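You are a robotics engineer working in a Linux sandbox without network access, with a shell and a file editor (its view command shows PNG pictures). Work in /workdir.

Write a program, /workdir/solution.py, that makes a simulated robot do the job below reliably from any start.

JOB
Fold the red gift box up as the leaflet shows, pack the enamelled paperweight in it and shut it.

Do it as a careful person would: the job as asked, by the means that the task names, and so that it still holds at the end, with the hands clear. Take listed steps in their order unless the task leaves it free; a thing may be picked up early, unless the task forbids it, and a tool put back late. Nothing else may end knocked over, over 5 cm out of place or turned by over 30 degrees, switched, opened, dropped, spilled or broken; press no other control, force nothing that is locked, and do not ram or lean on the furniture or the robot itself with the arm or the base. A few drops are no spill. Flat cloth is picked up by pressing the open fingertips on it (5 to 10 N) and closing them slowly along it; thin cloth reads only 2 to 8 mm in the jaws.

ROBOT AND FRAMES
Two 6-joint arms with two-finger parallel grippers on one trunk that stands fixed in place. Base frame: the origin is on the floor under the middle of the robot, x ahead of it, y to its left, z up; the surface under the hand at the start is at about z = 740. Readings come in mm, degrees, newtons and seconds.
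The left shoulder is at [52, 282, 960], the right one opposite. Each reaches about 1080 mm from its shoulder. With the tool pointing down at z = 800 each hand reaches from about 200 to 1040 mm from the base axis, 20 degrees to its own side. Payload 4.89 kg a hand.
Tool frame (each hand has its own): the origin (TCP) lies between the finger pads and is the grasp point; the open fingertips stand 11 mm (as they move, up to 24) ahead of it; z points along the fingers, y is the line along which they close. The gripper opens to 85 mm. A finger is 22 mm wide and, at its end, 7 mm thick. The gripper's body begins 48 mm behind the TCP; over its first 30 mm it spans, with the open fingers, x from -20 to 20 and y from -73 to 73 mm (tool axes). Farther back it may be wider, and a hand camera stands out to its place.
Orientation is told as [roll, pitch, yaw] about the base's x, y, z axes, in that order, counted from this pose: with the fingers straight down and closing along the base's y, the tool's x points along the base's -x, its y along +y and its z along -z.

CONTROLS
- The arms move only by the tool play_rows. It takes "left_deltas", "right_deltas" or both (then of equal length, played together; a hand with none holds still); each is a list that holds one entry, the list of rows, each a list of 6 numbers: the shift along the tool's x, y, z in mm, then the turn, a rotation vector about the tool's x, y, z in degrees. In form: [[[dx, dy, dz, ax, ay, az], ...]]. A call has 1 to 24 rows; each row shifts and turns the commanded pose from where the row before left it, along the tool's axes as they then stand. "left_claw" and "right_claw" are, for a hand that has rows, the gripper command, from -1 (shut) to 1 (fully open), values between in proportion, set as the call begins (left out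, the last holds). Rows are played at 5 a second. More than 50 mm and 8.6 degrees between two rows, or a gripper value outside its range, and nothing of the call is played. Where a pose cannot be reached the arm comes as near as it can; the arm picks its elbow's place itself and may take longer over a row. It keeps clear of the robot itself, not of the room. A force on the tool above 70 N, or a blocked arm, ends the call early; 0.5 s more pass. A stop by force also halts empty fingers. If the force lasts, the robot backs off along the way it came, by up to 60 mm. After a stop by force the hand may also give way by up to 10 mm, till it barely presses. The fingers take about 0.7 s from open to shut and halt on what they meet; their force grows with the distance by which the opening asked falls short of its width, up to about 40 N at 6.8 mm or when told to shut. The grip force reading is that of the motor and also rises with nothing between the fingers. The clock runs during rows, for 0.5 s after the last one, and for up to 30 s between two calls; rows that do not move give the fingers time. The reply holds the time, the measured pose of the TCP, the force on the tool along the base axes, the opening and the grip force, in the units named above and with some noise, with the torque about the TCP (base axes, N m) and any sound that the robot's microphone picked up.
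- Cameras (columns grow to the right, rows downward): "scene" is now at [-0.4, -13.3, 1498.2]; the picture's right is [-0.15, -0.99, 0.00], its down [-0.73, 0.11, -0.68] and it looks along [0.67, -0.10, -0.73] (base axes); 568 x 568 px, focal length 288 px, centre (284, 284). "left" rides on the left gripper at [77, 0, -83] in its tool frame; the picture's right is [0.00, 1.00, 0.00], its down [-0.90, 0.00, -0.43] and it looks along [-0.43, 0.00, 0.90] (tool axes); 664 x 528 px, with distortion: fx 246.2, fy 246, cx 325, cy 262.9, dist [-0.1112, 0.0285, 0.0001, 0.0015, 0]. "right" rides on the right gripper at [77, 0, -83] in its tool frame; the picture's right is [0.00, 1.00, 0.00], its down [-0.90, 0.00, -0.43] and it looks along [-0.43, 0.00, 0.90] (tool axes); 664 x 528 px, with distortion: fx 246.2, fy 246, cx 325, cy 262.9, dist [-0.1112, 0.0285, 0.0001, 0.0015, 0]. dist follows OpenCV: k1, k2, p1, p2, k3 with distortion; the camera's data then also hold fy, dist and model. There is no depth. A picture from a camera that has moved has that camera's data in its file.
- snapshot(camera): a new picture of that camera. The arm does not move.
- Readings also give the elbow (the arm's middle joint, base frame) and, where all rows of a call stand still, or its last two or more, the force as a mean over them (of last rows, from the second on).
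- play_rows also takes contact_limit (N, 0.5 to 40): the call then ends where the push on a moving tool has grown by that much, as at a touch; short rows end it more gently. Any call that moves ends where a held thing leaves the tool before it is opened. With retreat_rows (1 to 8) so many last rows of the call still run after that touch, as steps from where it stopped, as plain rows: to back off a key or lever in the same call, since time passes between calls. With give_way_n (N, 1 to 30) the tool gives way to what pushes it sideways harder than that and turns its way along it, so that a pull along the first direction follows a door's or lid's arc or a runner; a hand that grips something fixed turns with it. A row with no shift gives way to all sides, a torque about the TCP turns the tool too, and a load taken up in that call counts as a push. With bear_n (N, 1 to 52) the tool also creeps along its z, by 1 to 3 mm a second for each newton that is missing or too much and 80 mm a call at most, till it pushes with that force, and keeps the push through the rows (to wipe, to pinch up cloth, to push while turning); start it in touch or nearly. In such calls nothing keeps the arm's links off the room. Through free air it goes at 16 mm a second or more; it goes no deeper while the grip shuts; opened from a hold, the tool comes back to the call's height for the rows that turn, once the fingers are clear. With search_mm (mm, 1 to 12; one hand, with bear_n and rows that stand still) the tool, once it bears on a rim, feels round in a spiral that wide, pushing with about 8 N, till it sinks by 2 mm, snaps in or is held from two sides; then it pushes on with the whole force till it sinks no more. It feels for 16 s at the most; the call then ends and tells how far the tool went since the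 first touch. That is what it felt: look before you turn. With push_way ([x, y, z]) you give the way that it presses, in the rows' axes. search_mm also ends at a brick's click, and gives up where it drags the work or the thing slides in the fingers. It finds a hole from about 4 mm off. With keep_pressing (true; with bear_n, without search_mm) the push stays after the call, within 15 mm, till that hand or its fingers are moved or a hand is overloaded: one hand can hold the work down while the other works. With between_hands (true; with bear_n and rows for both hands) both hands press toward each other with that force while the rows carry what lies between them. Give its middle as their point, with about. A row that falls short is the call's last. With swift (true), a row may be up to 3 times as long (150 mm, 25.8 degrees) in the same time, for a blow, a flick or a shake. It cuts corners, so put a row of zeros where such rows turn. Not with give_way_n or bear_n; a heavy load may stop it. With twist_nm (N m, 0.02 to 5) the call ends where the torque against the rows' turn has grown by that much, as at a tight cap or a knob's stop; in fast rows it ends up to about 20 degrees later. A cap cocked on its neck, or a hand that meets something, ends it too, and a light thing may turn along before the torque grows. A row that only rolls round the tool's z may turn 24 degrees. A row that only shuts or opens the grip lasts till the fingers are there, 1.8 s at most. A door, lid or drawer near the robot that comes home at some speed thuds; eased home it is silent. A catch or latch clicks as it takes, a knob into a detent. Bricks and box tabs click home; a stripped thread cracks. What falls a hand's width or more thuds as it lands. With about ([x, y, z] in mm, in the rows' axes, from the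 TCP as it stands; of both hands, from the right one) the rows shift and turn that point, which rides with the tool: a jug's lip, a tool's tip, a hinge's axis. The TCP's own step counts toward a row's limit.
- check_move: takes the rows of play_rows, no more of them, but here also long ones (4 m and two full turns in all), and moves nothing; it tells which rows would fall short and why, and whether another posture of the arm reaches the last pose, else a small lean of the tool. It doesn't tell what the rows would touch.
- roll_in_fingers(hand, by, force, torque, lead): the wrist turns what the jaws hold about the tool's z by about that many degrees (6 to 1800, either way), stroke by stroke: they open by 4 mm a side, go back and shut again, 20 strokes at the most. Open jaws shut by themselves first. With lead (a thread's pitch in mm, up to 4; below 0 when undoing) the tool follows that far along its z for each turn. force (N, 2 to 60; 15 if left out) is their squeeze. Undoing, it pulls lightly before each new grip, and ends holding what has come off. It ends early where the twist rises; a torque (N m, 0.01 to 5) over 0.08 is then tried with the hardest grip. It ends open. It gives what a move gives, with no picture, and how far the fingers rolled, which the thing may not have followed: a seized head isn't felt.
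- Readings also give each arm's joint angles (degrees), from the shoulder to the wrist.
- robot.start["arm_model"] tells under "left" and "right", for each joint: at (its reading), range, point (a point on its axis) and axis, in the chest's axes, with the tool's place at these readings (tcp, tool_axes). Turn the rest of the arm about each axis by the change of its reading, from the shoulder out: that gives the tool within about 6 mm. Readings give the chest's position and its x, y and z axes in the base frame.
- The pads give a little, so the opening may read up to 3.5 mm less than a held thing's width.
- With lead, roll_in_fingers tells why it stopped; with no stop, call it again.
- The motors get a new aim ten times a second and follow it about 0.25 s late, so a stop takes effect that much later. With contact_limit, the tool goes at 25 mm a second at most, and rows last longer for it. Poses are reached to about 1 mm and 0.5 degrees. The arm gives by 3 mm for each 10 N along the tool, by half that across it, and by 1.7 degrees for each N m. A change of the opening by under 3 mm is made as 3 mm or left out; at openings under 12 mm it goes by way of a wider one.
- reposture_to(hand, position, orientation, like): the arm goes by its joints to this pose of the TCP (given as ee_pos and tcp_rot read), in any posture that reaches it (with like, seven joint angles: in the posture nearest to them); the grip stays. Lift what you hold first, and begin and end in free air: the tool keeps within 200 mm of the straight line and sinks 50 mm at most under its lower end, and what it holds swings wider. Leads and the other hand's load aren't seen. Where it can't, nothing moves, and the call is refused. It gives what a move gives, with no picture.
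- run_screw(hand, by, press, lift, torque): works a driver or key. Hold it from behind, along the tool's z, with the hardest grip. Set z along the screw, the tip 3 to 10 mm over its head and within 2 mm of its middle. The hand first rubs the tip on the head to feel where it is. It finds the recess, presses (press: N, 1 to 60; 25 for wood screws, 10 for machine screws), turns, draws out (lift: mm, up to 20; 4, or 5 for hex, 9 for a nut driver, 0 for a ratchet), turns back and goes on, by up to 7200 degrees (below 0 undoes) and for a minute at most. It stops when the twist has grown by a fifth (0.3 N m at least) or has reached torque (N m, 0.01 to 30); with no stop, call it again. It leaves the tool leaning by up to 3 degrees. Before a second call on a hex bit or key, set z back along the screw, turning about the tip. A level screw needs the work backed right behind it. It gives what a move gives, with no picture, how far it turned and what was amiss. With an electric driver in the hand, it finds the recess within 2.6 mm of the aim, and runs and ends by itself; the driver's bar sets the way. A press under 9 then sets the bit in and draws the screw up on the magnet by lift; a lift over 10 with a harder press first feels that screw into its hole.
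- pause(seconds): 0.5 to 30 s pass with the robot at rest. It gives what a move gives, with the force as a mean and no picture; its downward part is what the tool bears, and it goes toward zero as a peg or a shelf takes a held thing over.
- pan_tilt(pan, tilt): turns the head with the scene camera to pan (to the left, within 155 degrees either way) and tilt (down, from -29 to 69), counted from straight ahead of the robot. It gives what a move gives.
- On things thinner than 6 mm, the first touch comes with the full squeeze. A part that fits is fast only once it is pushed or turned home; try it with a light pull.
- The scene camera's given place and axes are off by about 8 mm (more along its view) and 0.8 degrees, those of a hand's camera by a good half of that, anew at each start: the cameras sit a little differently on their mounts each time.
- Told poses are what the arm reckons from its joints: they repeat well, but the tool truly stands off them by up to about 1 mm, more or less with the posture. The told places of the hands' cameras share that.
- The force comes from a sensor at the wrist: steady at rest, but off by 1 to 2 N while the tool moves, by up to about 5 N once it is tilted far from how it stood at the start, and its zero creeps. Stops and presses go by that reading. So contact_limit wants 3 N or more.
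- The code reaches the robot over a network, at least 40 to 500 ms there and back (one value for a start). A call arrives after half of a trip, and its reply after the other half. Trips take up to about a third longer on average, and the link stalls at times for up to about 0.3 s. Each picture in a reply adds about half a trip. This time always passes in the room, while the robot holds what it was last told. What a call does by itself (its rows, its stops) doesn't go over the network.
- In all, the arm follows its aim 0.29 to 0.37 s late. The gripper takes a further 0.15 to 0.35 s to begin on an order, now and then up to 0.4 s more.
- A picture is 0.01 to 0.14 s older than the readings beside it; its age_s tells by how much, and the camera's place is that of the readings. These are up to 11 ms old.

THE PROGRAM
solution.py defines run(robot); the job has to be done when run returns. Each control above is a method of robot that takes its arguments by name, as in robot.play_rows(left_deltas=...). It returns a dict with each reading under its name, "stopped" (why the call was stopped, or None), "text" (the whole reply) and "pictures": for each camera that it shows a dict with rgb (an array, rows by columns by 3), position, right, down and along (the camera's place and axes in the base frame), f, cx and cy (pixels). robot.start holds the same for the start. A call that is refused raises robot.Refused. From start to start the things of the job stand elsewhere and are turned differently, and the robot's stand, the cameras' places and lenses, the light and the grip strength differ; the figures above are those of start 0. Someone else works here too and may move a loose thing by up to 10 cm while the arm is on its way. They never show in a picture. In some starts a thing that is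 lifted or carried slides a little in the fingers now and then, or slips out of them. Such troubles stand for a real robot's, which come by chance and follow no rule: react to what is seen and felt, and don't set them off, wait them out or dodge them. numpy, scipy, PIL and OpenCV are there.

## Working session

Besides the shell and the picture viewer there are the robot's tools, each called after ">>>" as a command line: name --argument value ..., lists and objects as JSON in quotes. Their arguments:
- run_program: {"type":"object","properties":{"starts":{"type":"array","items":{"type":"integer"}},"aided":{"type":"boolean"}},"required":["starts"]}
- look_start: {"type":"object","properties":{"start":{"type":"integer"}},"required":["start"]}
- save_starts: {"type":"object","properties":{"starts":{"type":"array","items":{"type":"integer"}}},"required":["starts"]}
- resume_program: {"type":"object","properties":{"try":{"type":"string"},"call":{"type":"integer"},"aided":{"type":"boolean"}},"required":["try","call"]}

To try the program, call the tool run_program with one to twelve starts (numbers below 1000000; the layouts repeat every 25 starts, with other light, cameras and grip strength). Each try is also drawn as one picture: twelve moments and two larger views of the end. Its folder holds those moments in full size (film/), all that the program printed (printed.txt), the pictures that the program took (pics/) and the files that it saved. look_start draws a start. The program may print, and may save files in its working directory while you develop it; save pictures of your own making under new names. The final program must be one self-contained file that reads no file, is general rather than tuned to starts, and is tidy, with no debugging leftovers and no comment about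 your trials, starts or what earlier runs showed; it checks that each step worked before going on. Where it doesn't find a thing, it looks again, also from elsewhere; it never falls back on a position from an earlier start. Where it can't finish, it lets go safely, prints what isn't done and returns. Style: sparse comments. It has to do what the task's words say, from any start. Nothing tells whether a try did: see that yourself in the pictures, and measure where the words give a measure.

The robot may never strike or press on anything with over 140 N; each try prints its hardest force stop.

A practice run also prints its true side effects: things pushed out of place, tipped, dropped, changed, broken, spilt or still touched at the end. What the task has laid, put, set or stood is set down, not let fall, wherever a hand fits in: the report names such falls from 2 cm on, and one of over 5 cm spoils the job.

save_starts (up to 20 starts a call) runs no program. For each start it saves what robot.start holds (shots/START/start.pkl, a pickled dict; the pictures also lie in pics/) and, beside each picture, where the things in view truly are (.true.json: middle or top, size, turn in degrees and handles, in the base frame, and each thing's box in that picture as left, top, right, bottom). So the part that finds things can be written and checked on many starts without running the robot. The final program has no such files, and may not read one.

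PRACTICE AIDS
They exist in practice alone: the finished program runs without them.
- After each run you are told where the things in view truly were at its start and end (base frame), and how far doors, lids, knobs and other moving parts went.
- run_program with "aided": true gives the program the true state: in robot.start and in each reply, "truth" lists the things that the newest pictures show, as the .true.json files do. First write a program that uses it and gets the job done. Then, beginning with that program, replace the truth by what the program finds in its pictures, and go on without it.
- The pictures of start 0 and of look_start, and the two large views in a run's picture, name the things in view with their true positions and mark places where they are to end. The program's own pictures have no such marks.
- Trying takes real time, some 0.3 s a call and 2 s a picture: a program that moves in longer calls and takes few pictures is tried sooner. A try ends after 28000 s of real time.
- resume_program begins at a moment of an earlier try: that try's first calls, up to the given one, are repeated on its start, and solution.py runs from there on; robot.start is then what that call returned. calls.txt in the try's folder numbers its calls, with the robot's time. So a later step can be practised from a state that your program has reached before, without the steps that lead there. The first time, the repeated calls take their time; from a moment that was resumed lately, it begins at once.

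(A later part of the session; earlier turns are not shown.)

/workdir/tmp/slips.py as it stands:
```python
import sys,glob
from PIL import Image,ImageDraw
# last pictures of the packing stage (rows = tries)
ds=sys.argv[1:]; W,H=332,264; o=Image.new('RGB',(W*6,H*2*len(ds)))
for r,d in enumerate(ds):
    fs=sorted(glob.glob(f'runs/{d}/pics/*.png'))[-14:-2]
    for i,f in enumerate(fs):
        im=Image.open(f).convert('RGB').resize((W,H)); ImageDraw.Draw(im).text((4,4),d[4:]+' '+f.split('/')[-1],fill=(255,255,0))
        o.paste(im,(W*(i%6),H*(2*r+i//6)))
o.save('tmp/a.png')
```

View /workdir/tmp/a.png

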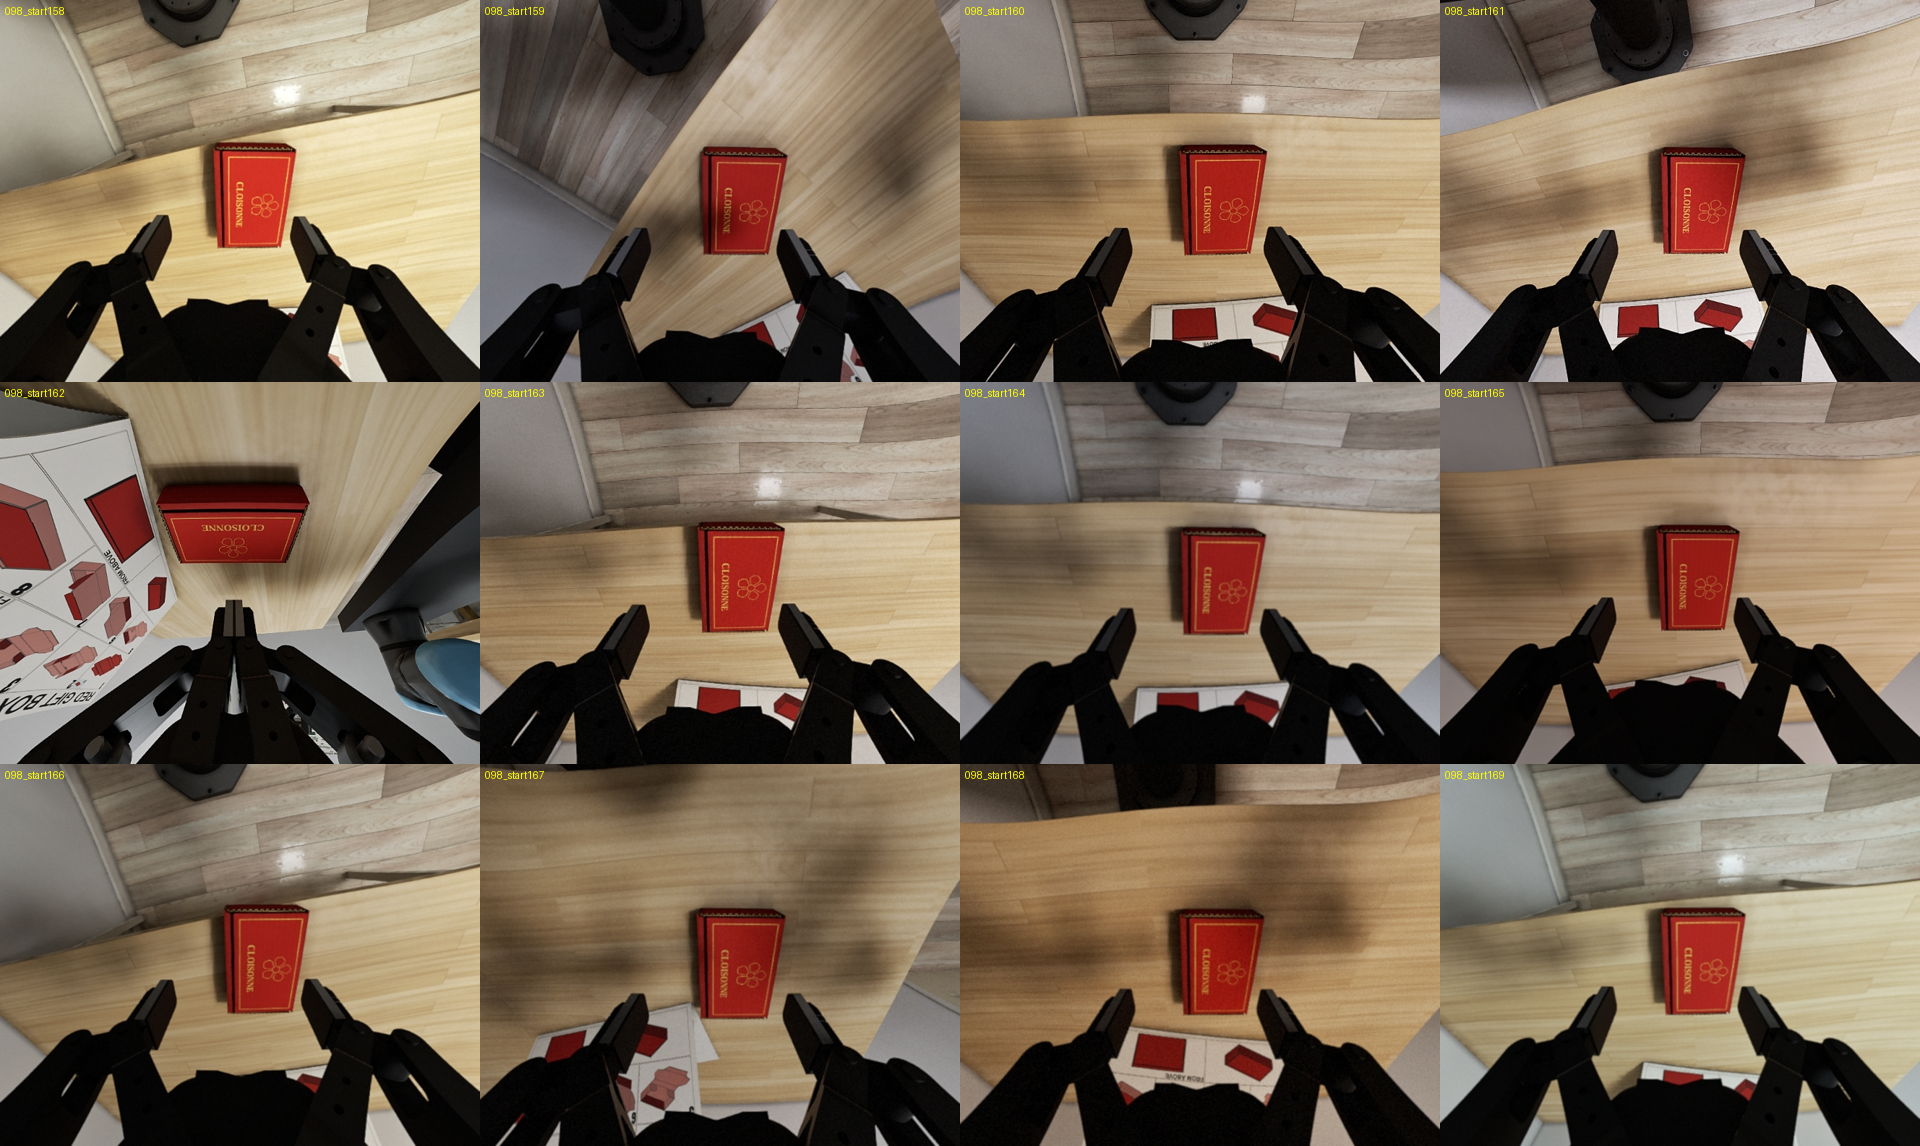

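```bash
cd /workdir && python3 tmp/slips.py 098_start162; ls runs/098_start162 runs/098_start162/pics | tail -80; tail -60 runs/098_start162/calls.txt | cut -c1-200
```

```text
224_left.json
224_left.png
232_right.json
232_right.png
269_right.json
269_right.png
277_left.json
277_left.png
295_left.json
295_left.png
300_right.json
300_right.png
310_left.json
310_left.png
331_left.json
331_left.png
342_right.json
342_right.png
351_right.json
351_right.png
355_right.json
355_right.png
365_left.json
365_left.png
387_left.json
387_left.png
390_left.json
390_left.png
405_left.json
405_left.png
410_right.json
410_right.png
417_right.json
417_right.png
419_right.json
419_right.png
421_right.json
421_right.png
433_right.json
433_right.png
436_right.json
436_right.png
438_right.json
438_right.png
440_right.json
440_right.png
454_right.json
454_right.png
457_right.json
457_right.png
466_left.json
466_left.png
480_right.json
480_right.png
496_right.json
496_right.png
500_scene.json
500_scene.png
503_left.json
503_left.png
508_right.json
508_right.png
512_scene.json
512_scene.png
515_left.json
515_left.png
520_right.json
520_right.png
524_scene.json
524_scene.png
527_left.json
527_left.png
532_right.json
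532_right.png
536_scene.json
536_scene.png
539_left.json
539_left.png
544_right.json
544_right.png
439 783.1 s play_rows
440 784.5 s play_rows
441 788.1 s pause
442 789.5 s play_rows
443 789.7 s check_move
444 793.3 s play_rows
445 793.4 s check_move
446 797.0 s play_rows
447 797.1 s snapshot
448 797.9 s check_move
449 801.3 s play_rows
450 803.1 s play_rows
451 803.2 s snapshot
452 803.6 s check_move
453 806.4 s play_rows
454 806.5 s snapshot
455 809.1 s check_move
456 812.1 s play_rows
457 812.2 s check_move
458 814.8 s play_rows
459 815.0 s snapshot
460 817.0 s check_move
461 819.9 s play_rows
462 821.7 s play_rows
463 821.9 s snapshot
464 822.3 s check_move
465 824.9 s play_rows
466 825.0 s snapshot
467 827.6 s check_move
468 830.6 s play_rows
469 830.7 s check_move
470 833.4 s play_rows
471 833.5 s snapshot
472 835.5 s check_move
473 838.5 s play_rows
474 840.3 s play_rows
475 840.4 s snapshot
476 840.9 s check_move
477 843.4 s play_rows
478 843.6 s snapshot
479 844.2 s check_move
480 847.2 s play_rows
481 847.4 s check_move
482 849.9 s play_rows
483 850.1 s snapshot
484 852.1 s check_move
485 855.1 s play_rows
486 856.9 s play_rows
487 857.0 s snapshot
488 857.5 s check_move
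489 860.1 s play_rows
490 860.2 s snapshot
491 864.0 s check_move
492 867.0 s play_rows
493 867.1 s check_move
494 869.7 s play_rows
495 869.9 s snapshot
496 871.8 s check_move
497 874.7 s play_rows
498 876.5 s play_rows
```

View /workdir/tmp/a.png

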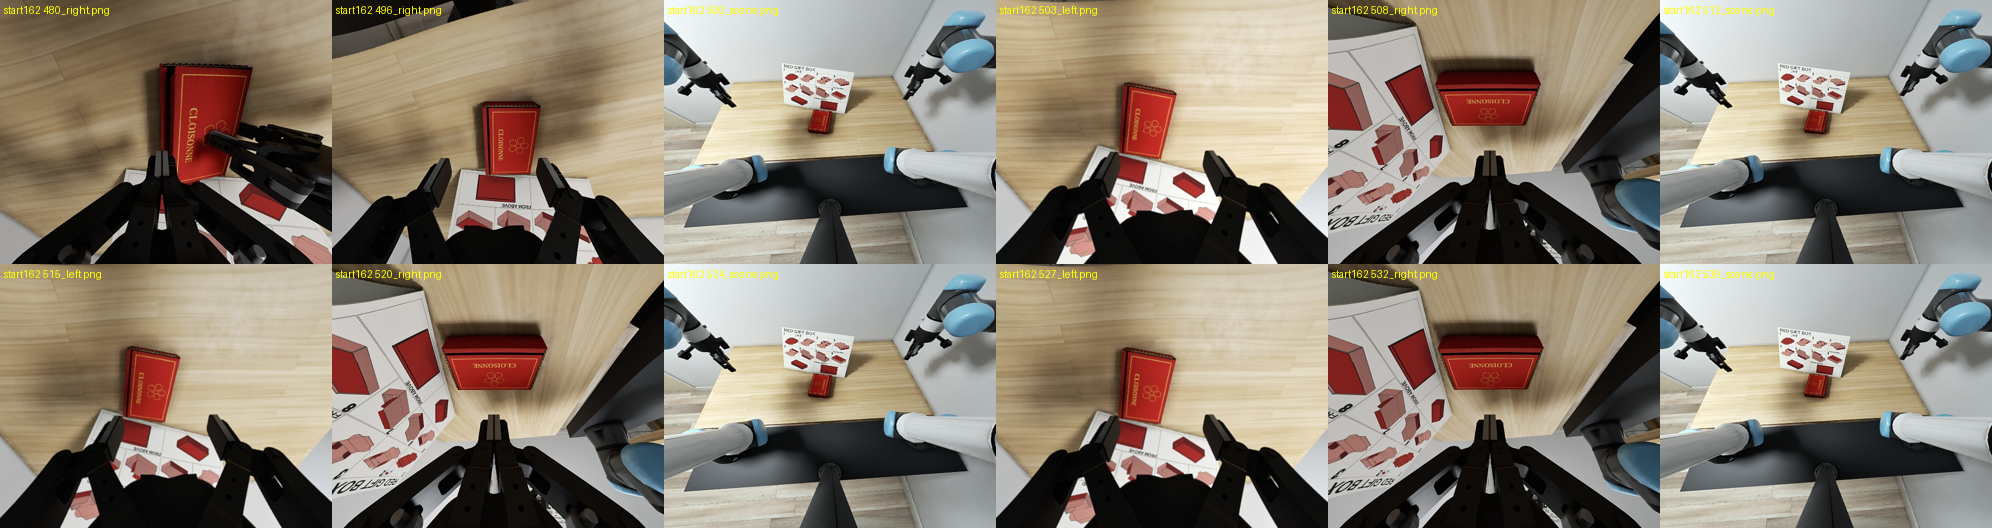

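```bash
cd /workdir && cat src/f_job.py
```

```text
# ---------------------------------------------------------------- the job

ROLL = ('front wall', 'wall top', 'inner wall')


class Job:
    def __init__(self, robot):
        self.robot, self.arms = robot, Arms(robot)
        self.mounts = {name: np.zeros(6) for name in MOUNT_ERROR}
        self.box = self.table = self.pin = None
        self.done, self.tried = [], []
        self.height, self.margin, self.dropped = HOVER, 2, False

    def agenda(self):
        sides = ['side-', 'side+'] if not self.box or abs(wrap(self.box.yaw)) < 90 else ['side+', 'side-']
        return [task for task in ['find'] + sides + AFTER_SIDES if task not in self.done]

    def do(self, task):
        kind = task.rstrip('+-')
        if kind == 'find':
            self.find()
        else:
            self.make_room()
            {'side': self.fold_side, 'front ear': self.fold_ear, 'back ear': self.fold_ear, 'front wall': self.roll_front,
             'back wall': self.raise_back, 'wing': self.fold_wing, 'flap': self.fold_flap,
             'pack': self.pack, 'shut': self.shut}[kind](task)
        self.done.append(task)

    # ---- looking

    def view(self, camera):
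        return View(camera, self.robot.snapshot(camera=camera)['pictures'][camera], self.mounts[camera])

    def outlooks(self):
        """Views of the table, each from somewhere else."""
        self.park()
        yield self.view('scene')
        pan, tilt = self.robot.start['head pan, tilt']
        for aside in (25, -25):
            self.robot.pan_tilt(pan=pan + aside, tilt=tilt)
            view = self.view('scene')
            self.robot.pan_tilt(pan=pan, tilt=tilt)
            yield view
        for hand, k in SIGN.items():
            self.arms.settle(hand, np.array([600, 100 * k, TABLE + 320, 180, -10, 0]), opening=85)
            view = self.view(hand)
            self.park()
            yield view

    def locate(self, view, guess, shift=128, twist=40):
        """The box in a view, sought ever farther from a guess; None if too little of it shows."""
        def fits(box):
            hits, share = agreement(view, box)
            return hits >= 28 and share > 0.75

        def trials():
            yield [fit_box([view], guess, spans=spans) for spans in ((5, 3, 2), (12, 6, 3, 2), (16, 12, 8, 5, 3, 2))]
            searched = search_box(view, guess, shift, twist)
            yield [searched]
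            sides = [side for side in ('side+', 'side-') if side in guess.angles]
            yield [fit_box([view], box.bent({side: angle}), spans=(5, 3, 2))
                   for box in (guess, searched) for side in sides for angle in (70, 76, 82, 88, 94)]

        for boxes in trials():
            if any(map(fits, boxes)):
                return best_fit(view, filter(fits, boxes))
        return None

    def look(self, hand, tolerance=20):
        """Correct the box's place with a hand's camera; while it is pinned, a poor view may pass."""
        view = self.view(hand)
        seen = self.locate(view, self.box)
        if seen:
            expected, self.box = self.box, seen
            if seen.gap(expected) > tolerance:
                raise Trouble('the box has moved')
        elif self.pin is None:
            raise Trouble('the box is not seen where it should be')
        return view

    def survey(self):
        """Find the box again, first from afar and then from above."""
        for view in self.outlooks():
            rough = self.locate(view, self.box) or self.locate(view, self.box, 200, 180) or self.box
            scene = view if view.name == 'scene' else self.view('scene')
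            hand = LEFT if rough.origin[1] > 0 else RIGHT
            self.arms.settle(hand, within_reach(hand, np.r_[rough.world(MIDDLE) + [-50, 0, 210], 180, 0, 0]), opening=85)
            above = self.view(hand)
            seen = list(filter(None, (self.locate(above, guess) for guess in (rough, self.box))))
            if seen:
                self.box = best_fit(above, seen)
                if self.agenda()[0] not in ('pack', 'shut'):
                    self.table = Table(scene, self.box)
                return
            self.park()
        raise Trouble('the box is not to be seen')

    def find(self):
        """Find the blank, and use its known outline to calibrate all three cameras."""
        for mount in self.mounts.values():
            mount[:] = 0
        self.box = next(filter(None, (find_blank(view) for view in self.outlooks())), None)
        if not self.box:
            raise Trouble('the blank is not to be seen')
        scene, views = self.view('scene'), []
        rough = fit_box([scene], self.box)
        for hand, k in SIGN.items():
            for offset in [(-20, 90 * k, 130, *leaning(90 * k, 20)), (-10, 0, 140, 180, 0, 0),
                           (-50, -70 * k, 160, -90 * k, 0, 0), (-90, 20 * k, 180, 180, -15, 0)]:
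                self.arms.settle(hand, within_reach(hand, np.r_[self.box.world(MIDDLE), 0, 0, 0] + offset), opening=85)
                views.append(self.view(hand))
                self.box = search_box(views[-1], self.box, 64, 5)
            self.park()
        scene.mount[:3] = scene.axes @ (self.box.world(MIDDLE) - rough.world(MIDDLE))
        self.box = fit_box(views + [scene], self.box, calibrate=True, spans=(16, 10, 6, 3, 2))
        shares = [agreement(view, self.box)[1] for view in views + [scene]]
        if min(shares) < 0.65 or np.mean(shares) < 0.88:
            raise Trouble('the views of the blank disagree')
        self.table = Table(scene, self.box)

    # ---- getting about

    def lift_clear(self, hand):
        arms, self.pin = self.arms, None
        if 1.5 < arms.width(hand) < 8:
            arms.grip(hand, 30)
        pose = arms.aim[hand]
        if arms.width(hand) > 8 and np.linalg.norm(pose[4:]) > 20 and pose[2] < TABLE + self.height - 10:
            arms.move(hand, within_reach(hand, pose - np.r_[50 * tool_axes(pose)[:, 2], 0, 0, 0]))
        arms.rise(hand, self.height)

    def let_go(self):
        for hand in sorted(SIGN, key=lambda hand: -self.arms.measured(hand)[2]):
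            self.lift_clear(hand)

    def retire(self, hand, aside=ASIDE, height=290):
        self.lift_clear(hand)
        spot = within_reach(hand, np.array([430, aside * SIGN[hand], TABLE + height, 180 - 60 * SIGN[hand], 0, 0]))
        if np.linalg.norm(self.arms.aim[hand][:3] - spot[:3]) > 20:
            clear = within_reach(hand, self.arms.aim[hand] + [0, 0, 20, 0, 0, 0])
            self.arms.settle(hand, clear, at_height(spot, max(clear[2] - TABLE, height)), spot)

    def park(self):
        """Both hands out of the scene camera's way; one that the other blocks goes second."""
        hands = sorted(SIGN, key=lambda hand: SIGN[hand] * self.arms.aim[hand][1])
        with suppress(OutOfReach):
            self.let_go()
            self.retire(hands[0])
        for hand in hands[::-1]:
            self.retire(hand)

    def step_aside(self, hand, *places, gap=290):
        """Take a hand out of the other's way, to its own side of the box and of these places."""
        k = SIGN[hand]
        aside = gap + max(k * place.world(MIDDLE)[1] for place in (self.box, *places))
        if k * self.arms.aim[hand][1] > aside - 20:
            self.lift_clear(hand)
        elif hand == RIGHT and aside > ASIDE:
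            self.retire(hand)
        else:
            self.retire(hand, aside, self.height + 20)

    def hover(self, hand, spot, opening=0):
        self.arms.rise(hand, self.height)
        if self.pin is None:
            self.step_aside(OTHER[hand])
        self.arms.settle(hand, at_height(self.box.pose(*spot), self.height), opening=opening)
        return self.look(hand)

    def hold(self, hand, spot, force):
        """Pin the card with shut fingertips; the push stays while the other hand works."""
        self.hover(hand, spot)
        pose = self.box.pose(*spot)
        self.arms.descend(hand, pose + [0, 0, 16, 0, 0, 0])
        before = self.arms.force(hand)
        self.arms.move(hand, pose + [0, 0, 9, 0, 0, 0], step=4)
        self.arms.bear(hand, force, keep_pressing=True)
        strain = (self.arms.force(hand) - before)[:2]
        self.arms.bear(hand, force, self.arms.aim[hand] + np.r_[0.25 * strain, 0, 0, 0, 0], keep_pressing=True)
        if (self.arms.force(hand) - before)[2] < force / 2 or abs(self.arms.measured(hand)[2] - pose[2] - 6) > 7:
            raise Trouble('the holding hand found no firm card')

    def pinch(self, hand, pose, what):
        if self.arms.settle(hand, pose, step=10, contact_limit=6):
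            raise Trouble(f'the fingers landed on the {what}')
        self.arms.grip(hand, 0)
        if not 1.5 < self.arms.width(hand) < 8:
            self.arms.grip(hand, 30)
            raise Trouble(f'the fingers missed the {what}')

    def take_station(self, task, force=40, opening=0):
        """Set one hand to hold the box and the other over its work; returns the station and the worker's view."""
        def merit(way):
            spare = leeway(self.table, way, self.box.origin[None, :2], self.box.yaw)[0]
            return spare > 0, -self.tried.count((task, way.worker)), spare

        station = max(stations(task, self.box.yaw), key=merit)
        self.tried.append((task, station.worker))
        if station.hold is None:
            self.let_go()
            self.step_aside(OTHER[station.worker], gap=450)
        elif self.pin is None or not np.allclose(self.pin, station.hold, atol=3):
            self.let_go()
            self.hold(OTHER[station.worker], station.hold, force)
            self.pin = station.hold
        return station, self.hover(station.worker, station.spots[0], opening)

    # ---- moving the box to where both hands reach it

    def make_room(self):
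        tasks = self.agenda()
        count = 2 if tasks[0] == 'pack' and not self.dropped else 1
        urgent, later = tasks[:count], tasks[count:]

        def spare(place):
            return min(best_leeway(self.table, task, place.origin[None, :2], place.yaw)[0] for task in urgent)

        for _ in range(5):
            if spare(self.box) >= self.margin:
                return
            ends = [end for end in ENDS if 'side' + end in self.done]
            goal = choose_place(self.table, self.box, urgent, later if ends else [], self.margin, sliding=not ends)
            if spare(goal) < spare(self.box) + 5:
                break
            self.let_go()
            if ends:
                self.carry(goal, ends)
            else:
                self.slide(goal)
        if spare(self.box) < -15:
            raise Trouble('there is no room to work')

    def slide(self, goal):
        """Draw the flat blank toward a place with a fingertip; it follows only part of the way."""
        shift = self.box.local(goal.origin)
        way = shift / np.linalg.norm(shift)
        start = MIDDLE + 25 * way
        finish = start + min(np.linalg.norm(shift) / 0.6, 90) * way
        options = [(hand, leaning(180 - 50 * k - self.box.yaw, lean)) for hand, k in SIGN.items() for lean in (0, 25)]
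        hand, tool = max(options, key=lambda option: min(
            reach(option[0], self.box.pose(*spot, *option[1])) for spot in (start, finish)))
        self.hold(hand, (*start, *tool), 12)
        self.arms.bear(hand, 12, self.arms.aim[hand] + np.r_[self.box.axes @ (finish - start), 0, 0, 0], step=8)
        self.arms.rise(hand, self.height)
        self.box = self.box.moved(self.box.child(*0.6 * (finish - start)[:2], 0))
        self.look(hand, tolerance=np.inf)

    def carry(self, goal, ends):
        hand, grip, way = plan_carry(self.table, self.box, goal, ends, 28 if 'pack' in self.done else 14)
        self.step_aside(OTHER[hand], *way, gap=330)
        self.hover(hand, grip, opening=30)
        self.arms.descend(hand, self.box.pose(*grip))
        self.arms.grip(hand, 0)
        if not 1.5 < self.arms.width(hand) < 8:
            self.arms.grip(hand, 30)
            raise Trouble('the fingers missed the side wall')
        try:
            blocked = self.arms.move(hand, *(place.pose(*grip) + [0, 0, 1.5, 0, 0, 0] for place in [self.box] + way),
                                     step=15, carrying=True, contact_limit=12)
        finally:
            x, y, _, azimuth, _, _ = self.arms.measured(hand)
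            self.box = self.box.moved(Place(x, y, azimuth - grip[3], TABLE).child(-grip[0], 0, 0))
            self.arms.grip(hand, 30)
        if blocked:
            raise Trouble('the box met something')
        self.arms.rise(hand, self.height)
        self.look(hand, tolerance=60)

    # ---- folding

    def lift_edge(self, hand, at, length, push, top):
        """Press a fingertip against a flat panel's cut edge and lift it by friction; tells whether it was felt to rise.

        at(u, z) is the pose with the finger's face u out from the hinge and its end z above the table."""
        arms = self.arms
        outward = at(1, 0)[:3] - at(0, 0)[:3]

        def height():
            return arms.measured(hand)[2] - TABLE

        arms.descend(hand, at(length + 6, 4.5))
        free = arms.force(hand)
        # A panel that juts far over the table's edge droops.
        skim = 0.7 if self.table.support(at(length - 11, 0)) > -20 else -5
        for depth in (-1.8, -2.6, -3.4):
            arms.move(hand, at(length + 6, depth), step=1, rest=2)
            if (arms.force(hand) - free)[2] > 2.5:
                skim = height() + 0.8
                break
        u, z, pressure, retakes = length + 2, skim + 0.3, 0.0, 3
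        arms.move(hand, at(length + 6, z), at(u, z), step=3, rest=1)
        while pressure < push - 1.5:
            if u < length - 14:
                arms.move(hand, at(u + 3, 8), at(length + 7, 8))
                return False
            if pressure > 2.5 and height() > skim + 0.45 and retakes:
                u, retakes = u + 0.3 * pressure + 0.7, retakes - 1
            else:
                u -= np.clip(0.3 * (push - pressure), 0.5, 2)
            z += np.clip(0.7 * (skim - height()), -0.6, 0.6)
            arms.move(hand, at(u, z), rest=1)
            pressure = (arms.force(hand) - free) @ outward
        hinge = u + 0.3 * pressure - length
        arms.move(hand, *(at(hinge + (length - 0.3 * push) * c + 1.2 * s, z + (length - 0.4 * push) * s + 1.2 * (1 - c))
                          for c, s in map(cs, np.arange(3.5, top + 0.1, 3.5))), step=4)
        lifted = np.linalg.norm(arms.force(hand) - free) > 4
        c, s = cs(top)
        arms.move(hand, at(length * c + 8, length * s + 8), at(length + 7, length * s + 8))
        return lifted

    def check_angles(self, hand, least, spot=None):
        """Look at panels that were just bent, in doubt also from over a spot; each has to reach its least angle."""
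        def fault(view):
            for name in least:
                angle = read_angle(view, self.box, name)
                if angle < least[name]:
                    return f'the {name} stands at only {angle:.0f} degrees'
< truncated lines 320-458 >
...    hand, end = station.worker, np.sign(station.spots[1][0])

        def at(angle, out=0):
            return self.box.pose(*tipped(end, angle, out))

        arms.settle(hand, at(0, 110), at(0, 60), opening=30)
        self.pinch(hand, at(0), 'side wall')
        self.box.loose.add(task)
        self.height = 180
        arms.move(hand, *map(at, np.linspace(0, 97, 20)), rest=1, carrying=True)
        arms.pause(5)
        arms.move(hand, *map(at, np.linspace(97, 0, 20)), rest=1, carrying=True, contact_limit=15)
        arms.grip(hand, 30)
        arms.move(hand, at(0, 70))
        self.box.angles.update(RAISED)
        self.see_cover(LEFT)
        if self.box.angles['back wall'] < 35:
            raise Trouble('the cover sank back')

    def fold_wing(self, name):
        """Twist a wing inward between the fingers, then squeeze it against the lid."""
        arms, hand, s = self.arms, self.take_station(name, 48, 85)[0].worker, ENDS[name[-1]]

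        def at(angle, y=170):
            return self.box.pose(*on_wing(name, self.box.angles, angle, y))

        def on_lid(x, off, y=172):
            return self.box.pose(*astride('lid', self.box.angles, s * x, y, off))

        angle = 0
        if name in self.box.loose:
            arms.move(hand, on_lid(66, 20, 260), opening=70, rest=2)
            angle = read_angle(self.look(hand), self.box, name)
        self.box.loose.add(name)
        if angle < 50:
            arms.settle(hand, at(angle, 215), opening=50)
            self.pinch(hand, at(angle), 'wing')
            arms.move(hand, *map(at, np.linspace(angle, 128, 17)), rest=5)
            arms.move(hand, *map(at, range(120, 63, -8)))
            arms.grip(hand, 24)
            arms.move(hand, at(64, 225))
        if angle < 85:
            arms.settle(hand, on_lid(130, -2, 225), on_lid(130, -2), opening=40)
            arms.move(hand, on_lid(86, -2), step=8, rest=1)
            arms.grip(hand, 20)
            arms.move(hand, on_lid(80, 8.5), on_lid(62, 8.5), step=5, rest=1)
            squeeze = 14.5 if angle < 70 else 12.0
            arms.move(hand, on_lid(62, squeeze / 2 - 1.5), step=2, opening=squeeze, rest=3)
            arms.pause(3)
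            arms.move(hand, on_lid(66, 20), step=5, opening=70, rest=2)
            arms.move(hand, on_lid(66, 20, 260), rest=1)
        self.box.angles[name] = 90
        self.check_angles(hand, {name: 82})

    def fold_flap(self, name):
        """Pinch the flap and turn it about its crease. It is left underbent: its spring keeps the lid shut."""
        arms, hand = self.arms, self.take_station(name, 48, 85)[0].worker
        bend = read_angle(self.see_cover(hand), self.box, name) if name in self.box.loose else 0
        rest = np.array([self.box.angles['back wall'], self.box.angles['lid']])

        def on_flap(angle, y=219.5):
            wall, lid = rest + (np.array([32, 0]) - rest) * max(angle - 50, 0) / 53
            return self.box.pose(*astride(name, {'back wall': wall, 'lid': lid, name: angle}, 0, y))

        self.box.loose.add(name)
        if bend < 45:
            arms.settle(hand, on_flap(bend, 260), opening=50)
            self.pinch(hand, on_flap(bend), name)
            arms.move(hand, *map(on_flap, np.linspace(bend, 103, 16)), rest=1)
            arms.pause(5)
            arms.move(hand, *map(on_flap, np.linspace(103, 55, 8)), rest=1)
            arms.grip(hand, 30)
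            arms.move(hand, on_flap(55, 270))
        self.box.angles[name] = 57
        if read_angle(self.see_cover(hand), self.box, name) < 35:
            raise Trouble('the flap sprang back')
        self.box.loose.discard(name)

    # ---- packing

    def floor_at(self, place):
        """Height of what lies under a place: the bottom of the box or the table."""
        return TABLE + CARD * (np.abs(self.box.local(place.origin)[:2]) < [91, 54]).all()

    def seek_weight(self):
        """Look in and before the box, then everywhere; what the scene camera shows is checked from above."""
        view = self.hover(RIGHT, (0, -40, 0, 180), opening=75)
        weight = find_weight(view, self.table, self.box.child(0, -90, 0), 140, self.dropped)
        if weight:
            return weight
        for view in self.outlooks():
            weight = find_weight(view, self.table, WORKSPACE, 520)
            if weight and view.name == 'scene':
                x, y, _ = weight.origin
                hand = LEFT if y > 50 else RIGHT
                above = np.array([x - 50, np.clip(y, -ASIDE, ASIDE), TABLE + 300, 180, 0, 0])
                self.arms.settle(hand, within_reach(hand, above), opening=75)
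                weight = find_weight(self.view(hand), self.table, weight, 150)
            if weight:
                return weight
            self.park()
        raise Trouble('the paperweight is not to be seen')

    def pack(self, task):
        """Lay the paperweight before the box, look at both again, then lift it in."""
        moved = None
        for _ in range(9):
            weight, moved = moved or self.seek_weight(), None
            ends = self.box.local(weight.world([[65, 0, 0], [-65, 0, 0]]))[:, :2]
            (x, y), flat = ends.mean(0), weight.lie != 'on edge'
            if flat and (np.abs(ends - [0, 5]) < [78, 22]).all():
                return
            if not flat and self.floor_at(weight) > TABLE and y < -24:
                self.draw_off_wall(weight)
                continue
            if self.floor_at(weight) > TABLE or (flat and (np.abs(ends - [0, -135]) < [160, 35]).all()):
                goal = self.box.child(0, 1, 0)
            elif abs(x) < 110 and -100 < y < 0:
                self.carry(self.box.child(0, 130 + y, 0), ENDS)
                continue
            else:
                goal = max((self.box.child(x, -140, 0) for x in (0, 30, -30, 60)), key=lambda place: min(
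                    self.table.support(place.origin), self.table.clearance(place.origin, for_weight=True) - 35, 50))
            hand, grip, flip = choose_grip(weight, goal)
            seen = self.home_in(hand, weight, grip)
            if seen and seen.gap(weight) < 40:
                self.shift_weight(hand, grip, seen, goal, flip)
            else:
                moved = seen
        raise Trouble('the paperweight does not come to lie in the box')

    def draw_off_wall(self, weight):
        """No finger fits between the front wall and a paperweight on edge against it; a fingertip on top draws it in."""
        arms, above = self.arms, at_height(weight.pose(0, 0, 0, 180), 50)
        arms.move(RIGHT, at_height(above, self.height), opening=0)
        arms.descend(RIGHT, above)
        arms.move(RIGHT, at_height(above, 43), step=2, rest=1)
        arms.move(RIGHT, at_height(above, 44) + np.r_[self.box.axes @ [0, 32, 0], 0, 0, 0], step=4, contact_limit=20)

    def home_in(self, hand, weight, grip):
        """Come down on the paperweight look by look, as long as it stays; returns where it was last seen."""
        arms, seen = self.arms, weight
        self.step_aside(OTHER[hand], weight, gap=350)
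        arms.rise(hand, self.height)
        arms.move(hand, within_reach(hand, at_height(weight.pose(*grip), self.height)))
        for height in (HOVER, 60, 45):
            arms.settle(hand, at_height(seen.pose(*grip), max(height, 41 + grip[2])), opening=75)
            seen.origin[2] = self.floor_at(seen)
            seen = find_weight(self.view(hand), self.table, seen, 130, self.dropped)
            if not seen or seen.gap(weight) >= 40:
                break
        return seen

    def pick(self, hand, weight, grip):
        arms = self.arms
        width = 22 if weight.lie == 'on edge' else 42
        arms.move(hand, at_height(weight.pose(*grip), 48), opening=width + 22, rest=1)
        arms.descend(hand, weight.pose(*grip), careful_from=48)
        arms.grip(hand, 0)
        if abs(arms.width(hand) - width) > 5:
            arms.grip(hand, width + 22)
            raise Trouble('the fingers missed the paperweight')

    def shift_weight(self, hand, grip, weight, goal, flip):
        """Carry the paperweight just above the table, and higher only across the front wall."""
        arms = self.arms
        self.pick(hand, weight, grip)
        # One that has rolled off the front wall stands with its enamel away from it.
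        enamel = (weight.lie == 'on edge') * (1 if weight.origin[2] > TABLE else -1)
        goal, opening = goal.child(0, 22 * enamel, flip), arms.width(hand) + 14
        goal.origin[2] = self.floor_at(goal)
        start, end = weight.pose(*grip), goal.pose(*grip)
        (x, y, _), (x2, y2, _) = self.box.local([weight.origin, goal.origin])
        if goal.origin[2] > weight.origin[2]:
            over = [(-104, 12), (-100, 47), (-100, 47), (-88, 51), (-88, 51), (-15, 51), (y2, 38)]
            spots = [(x, y, 12)] * 2 + [(x2, *spot) for spot in over]
        elif goal.origin[2] > TABLE:
            spots = [(x, y, 12), (x, min(y, y2), 12), (x2, y2, 12)]
        else:
            via = self.box.local(plan_shift(self.table, self.box, hand, start, end)[:3])
            spots = [(x, y, 12), (*via[:2], 12), (x2, y2, 12)]
        way = [np.r_[self.box.world(np.add(spot, [0, 0, grip[2]])), (start if k < 2 else end)[3:]]
               for k, spot in enumerate(spots)]
        try:
            arms.move(hand, *way, step=20, carrying=True)
            self.lower(hand, end[2])
        except Trouble:
            self.dropped = True
            if arms.width(hand) > 15:
                nearest = np.argmin([np.linalg.norm((pose - arms.aim[hand])[:2]) for pose in way[::-1]])
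                arms.move(hand, *way[::-1][nearest:], step=20, carrying=True)
                self.lower(hand, start[2])
            raise
        finally:
            arms.grip(hand, opening)
        if enamel:
            top = end + [0, 0, 31, 0, 0, 0]
            arms.move(hand, top, top, top - np.r_[self.box.axes @ [0, 42 * enamel, 0], 0, 0, 0], step=8, rest=2)
        arms.rise(hand, 110)

    def lower(self, hand, z):
        arms = self.arms
        for limit in (4, 6, 8):
            if arms.width(hand) < 15:
                raise Trouble('the paperweight slipped out')
            arms.move(hand, at_height(arms.aim[hand], z - TABLE - 3), step=5, contact_limit=limit, carrying=True)
            if arms.measured(hand)[2] < z + 4:
                break
        if arms.measured(hand)[2] > z + 17:
            raise Trouble('something is in the way of the paperweight')

    # ---- shutting

    def cover_finger(self, y, z):
        """Left hand, open and leaning: its upper finger at (y, z), its lower one behind the back wall."""
        (c, s), short = cs(35), short_tips(60)
        return self.box.pose(0, y + 33.5 * c - short * s, z - 33.5 * s - short * c, 180, 0, 35)

    def ajar(self, angle):
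        c, s = cs(angle)
        return self.cover_finger(6.5, 41 + 50 * s / c + (1.35 + 3.5 * abs(cs(angle - 35)[1])) / c)

    def swing_cover(self):
        def on_lid(wall, lid, out, clear=0):
            (c, s), (c2, s2) = cs(wall), cs(wall + lid)
            off = clear + 1.35 + 3.5 * abs(cs(145 - wall - lid)[1])
            return self.cover_finger(56.5 + 43.1 * c + out * c2 + off * s2, 1.35 + 43.1 * s + out * s2 - off * c2)

        wall, lid = self.box.angles['back wall'], self.box.angles['lid']
        self.arms.settle(LEFT, on_lid(wall, lid, 120, 50), on_lid(wall, lid, 88, 20), opening=60)
        path = [(wall, lid, 88), (60, 13, 88), (75, 15, 88), (88, 17, 88), (90, 30, 80), (90, 43, 62)]
        self.arms.move(LEFT, *(on_lid(max(w, wall), max(a, lid), out) for w, a, out in path), self.ajar(42), step=10, rest=1)

    def tuck_flap(self):
        """Push the flap in behind the front wall while the lid comes down; tells whether it stayed there."""
        arms = self.arms

        def face(y, z):
            return self.box.pose(0, y - 10.9, z - 1.5, -90, 0, -8)

        arms.settle(RIGHT, face(-85, 66), step=15)
        arms.move(LEFT, self.ajar(30), step=6, rest=1)
        push = [(-70, 66), (-66, 63), (-62, 58), (-56, 54), (-50, 52), (-43.5, 51.5)]
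        arms.move(RIGHT, *(face(*p) for p in push), step=4, rest=1)
        arms.move(LEFT, *map(self.ajar, (25, 20, 16, 12)), step=2, rest=2)
        arms.move(RIGHT, face(-56, 54), face(-62, 90), step=10)
        arms.move(RIGHT, self.box.pose(0, -62, 105, 180))
        view = self.view(RIGHT)
        lines = self.box.world([[(x, y, 45) for y in range(-85, -45)] for x in (-88, -60, -40, -20)])
        corner, *middle = (sample(view.redness, view.project(lines)) > RED).argmax(1)
        return np.median(middle) > corner - 5

    def shut(self, task):
        """The left hand swings the cover over, the right tucks the flap in and presses the lid down."""
        arms = self.arms
        self.take_station(task, force=25)
        self.swing_cover()
        self.pin = None
        arms.settle(RIGHT, self.box.pose(0, -70, 62, *leaning(-90, 30)), step=15)
        for _ in range(3):
            if self.box.angles['back wall'] + self.box.angles['lid'] > 160 or self.tuck_flap():
                break
            arms.move(RIGHT, self.box.pose(0, -110, 105, -90, 0, -8))
            arms.move(LEFT, self.ajar(42), step=6)
        else:
            self.leave_cover(42)
            raise Trouble('the flap will not go in')
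        arms.move(LEFT, self.ajar(8), step=2)
        arms.settle(RIGHT, self.box.pose(0, -62, 105, -90, 0, -8), self.box.pose(0, -38, 70, -90, 0, -8))
        arms.move(RIGHT, self.box.pose(0, -36, 48, -90, 0, -8), step=3, rest=3)
        arms.move(RIGHT, self.box.pose(0, -38, 60, -90, 0, -8), self.box.pose(0, -80, 130, -90, 0, -8), step=15)
        self.box.angles['flap'] = 90
        self.leave_cover(8)
        if self.box.angles['back wall'] + self.box.angles['lid'] < 174:
            self.box.angles['flap'] = 50
            raise Trouble('the lid stands open')

    def leave_cover(self, angle):
        """Take the left hand off the lid and see where that comes to rest."""
        for y, z, step in ((8, 8, 5), (120, 110, 20)):
            self.arms.move(LEFT, self.ajar(angle) + np.r_[self.box.axes @ [0, y, z], 0, 0, 0], step=step)
        self.arms.rise(LEFT, self.height)
        self.arms.pause(3)
        self.see_cover(RIGHT, (-70, -40, 0, 180))


def run(robot):
    job = Job(robot)
    failures = []
    while job.agenda():
        task = job.agenda()[0]
        try:
            if failures[-1:] == [task] and task != 'find':
                job.survey()
            job.do(task)
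        except (Trouble, robot.Refused) as trouble:
            print(f'{task}: {trouble}')
            failures.append(task)
            job.margin += 15 * isinstance(trouble, NoRoom)
            if failures.count(task) > (9 if task == 'pack' else 4):
                print('Not done:', ', '.join(job.agenda()))
                break
    try:
        job.park()
    except (Trouble, robot.Refused) as trouble:
        print(f'The hands could not be parked: {trouble}')
```

```bash
cd /workdir && sed -n 318,462p src/f_job.py
```

```text
                if angle < least[name]:
                    return f'the {name} stands at only {angle:.0f} degrees'
                self.box.angles[name] = angle
                self.box.loose.discard(name)
            return None

        self.box.loose.update(least)
        complaint = fault(self.look(hand))
        if complaint and spot is not None:
            complaint = fault(self.hover(hand, spot))
        if complaint:
            raise Trouble(complaint)

    def fold_side(self, name):
        """Bend a side far over, so that it springs back upright."""
        station, view = self.take_station(name)
        hand, (x, y, outward) = station.worker, PANELS[name][1]
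        hinge, length, radius = self.box.child(x, y, outward), 43.3, 34

        def at(u, z):
            return hinge.pose(u + 11, 0, z, station.spots[0][3] - outward)

        def against(angle):
            c, s = cs(angle)
            if angle <= 90:
                return at((length - 1) * c + s, max(1.4 + (length - 1) * (s - 1) + radius, 2))
            return at(radius * c + 1.35 * s, 1.4 + radius * s - 1.35 * c)

        angle = read_angle(view, self.box, name) if name in self.box.loose else 0
        ears = [ear + name[-1] for ear in ('front ear', 'back ear')]
        self.box.loose.update(ears + [name])
        if angle < 35:
            self.lift_edge(hand, at, length, 15, 50)
        if angle < 80:
            over = 154 if angle < 70 else 154 + 0.7 * (87 - angle)
            self.arms.move(hand, at(length + 7, 40), at(length + 7, 4))
            self.arms.move(hand, *map(against, np.arange(over, 13, -7.5)[::-1]), rest=2)
            self.arms.pause(10)
            self.arms.move(hand, *map(against, np.arange(over, 64, -15)))
        self.box.angles.update({name: 87, **dict.fromkeys(ears, -19)})
        self.arms.rise(hand, self.height)
        self.check_angles(hand, {name: 78}, station.spots[0])

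    def fold_ear(self, name):
        station = self.take_station(name)[0]
        hand, s, k, side = station.worker, ENDS[name[-1]], SIGN[station.worker], 'side' + name[-1]

        def at(x, y, z=7):
            return self.box.pose(s * x, k * y, z, 180)

        self.arms.descend(hand, at(142, 66))
        self.box.loose.add(name)
        # Halfway the finger slides upward, which lifts the ear's corner over the slots in the base.
        sweep = [(132, 75), (122, 82), (112, 95), (100, 105), (85, 104), (70, 97), (58, 87), (52, 77),
                 (55, 68, 14), (58, 60, 21), (58, 53, 21), (57, 44, 14), (60, 35), (67.5, 28.7)]
        if self.arms.move(hand, *(at(*p) for p in sweep), rest=2, contact_limit=12):
            self.arms.move(hand, self.arms.aim[hand] + np.r_[self.box.axes @ [0, 10 * k, 5], 0, 0, 0], step=4)
            raise Trouble('it caught on something')
        self.arms.pause(4)
        self.arms.move(hand, at(54, 33), at(42, 41), at(38, 41), step=15)
        self.box.angles[name] = 90
        self.arms.rise(hand, self.height)
        self.check_angles(hand, {side: 65, name: 72}, station.spots[0])
        if hand == LEFT:
            outside = self.box.pose(s * 120, 0, 25, 180)
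            self.arms.move(hand, at_height(outside, self.height))
            self.arms.descend(hand, outside)
            self.arms.move(hand, self.box.pose(s * 102.5, 0, 25, 180), step=10, rest=8)
            self.arms.move(hand, outside, step=10)
            self.arms.rise(hand, self.height)
            self.check_angles(hand, {side: 75}, station.spots[0])

    def roll_front(self, task):
        """Raise the front wall, roll it over the ears and press its tabs home."""
        arms, hand = self.arms, self.take_station(task)[0].worker

        def face(y, z):
            return self.box.pose(0, y - 11, z, -90)

        def inner_tip(y, z):
            c, s = cs(25)
            return self.box.pose(0, y - 21 * c, z - 21 * s - 1, 180, 0, -25)

        def outer_tip(y, opening, lean=0):
            c, s = cs(lean)
            return self.box.pose(0, y + opening / 2 * c, 9 + opening / 2 * s - short_tips(opening), 180, 0, -lean)

        self.box.loose.add(task)
        if 'front wall' not in self.box.angles:
            if not self.lift_edge(hand, lambda u, z: face(-92.5 - u, z), 55, 13, 46):
                raise Trouble('its edge did not come up')
            arms.move(hand, face(-154.5, 4), rest=1)
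            self.box.angles.update(zip(ROLL, (42, 41, 2)))
            arms.clicks = 0
            arms.move(hand, *(face(*p) for p in [(-144, 3), (-141, 12), (-130, 29), (-116, 46), (-98.5, 60), (-82.5, 67),
                                                 (-62, 71), (-45, 72), (-33, 69), (-25, 60), (-22, 49)]), step=6, rest=4)
            arms.move(hand, face(-34, 75), face(-69, 76), face(-114, 70), step=20)
        if self.box.angles['inner wall'] < 20:
            over = [(-75, 70), (-52, 72), (-36, 66), (-22, 51), (-17, 40)]
        else:
            over = [(-70, 66), (-60, 60), (-56, 52), (-46, 50), (-32, 49), (-21, 44)]
        arms.settle(hand, inner_tip(-125, 66), opening=42)
        arms.move(hand, *(inner_tip(*p) for p in [(-95, 66), *over, (-17, 28)]), step=6, rest=2)
        self.box.angles.update(zip(ROLL, (52, 57, 41)))
        for opening, lean in [(38, 10), (32, 0), (25, 0)]:
            arms.move(hand, outer_tip(-58, opening, lean), step=5, opening=opening, rest=2)
        for _ in range(10):
            # A slight lift keeps the tabs from jamming on the base before they reach their slots.
            width = arms.width(hand)
            arms.move(hand, outer_tip(-58.5, max(width - 6, 8)) + [0, 0, 3 * (width < 23), 0, 0, 0],
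                      step=3, opening=max(width - 12, 0), rest=4)
            if width < 14:
                break
        arms.move(hand, outer_tip(-68, 30), opening=30, rest=3)
        arms.rise(hand, 70)
        for x in (0, 50, -50):
            arms.settle(hand, self.box.pose(x, -52, 62, 180), opening=0)
            arms.move(hand, self.box.pose(x, -52, 48, 180), self.box.pose(x, -52, 39, 180), step=3, rest=3)
            arms.rise(hand, 62)
            if arms.clicks >= 2:
                break
        else:
            raise Trouble('the tabs did not click home')
        self.box.angles.update(zip(ROLL, (90, 88, 92)))
        self.box.angles.update({kind + end: 90 for kind in ('side', 'front ear') for end in ENDS})
        self.box.loose.discard(task)
        arms.rise(hand, self.height)
        self.look(hand)

    def see_cover(self, hand, spot=(-30, 235, 0, 180)):
        """Find how back wall and lid have come to rest."""
        self.box.loose.add('back wall')
        view = self.hover(hand, spot, 85)
        self.box.loose.discard('back wall')
        self.box = match_cover(view, self.box)
        return view

    def raise_back(self, task):
        """Tip the tray up onto its back wall and set it down again; the cover comes halfway up with it."""
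        arms, station = self.arms, self.take_station(task)[0]
        hand, end = station.worker, np.sign(station.spots[1][0])

        def at(angle, out=0):
            return self.box.pose(*tipped(end, angle, out))
```

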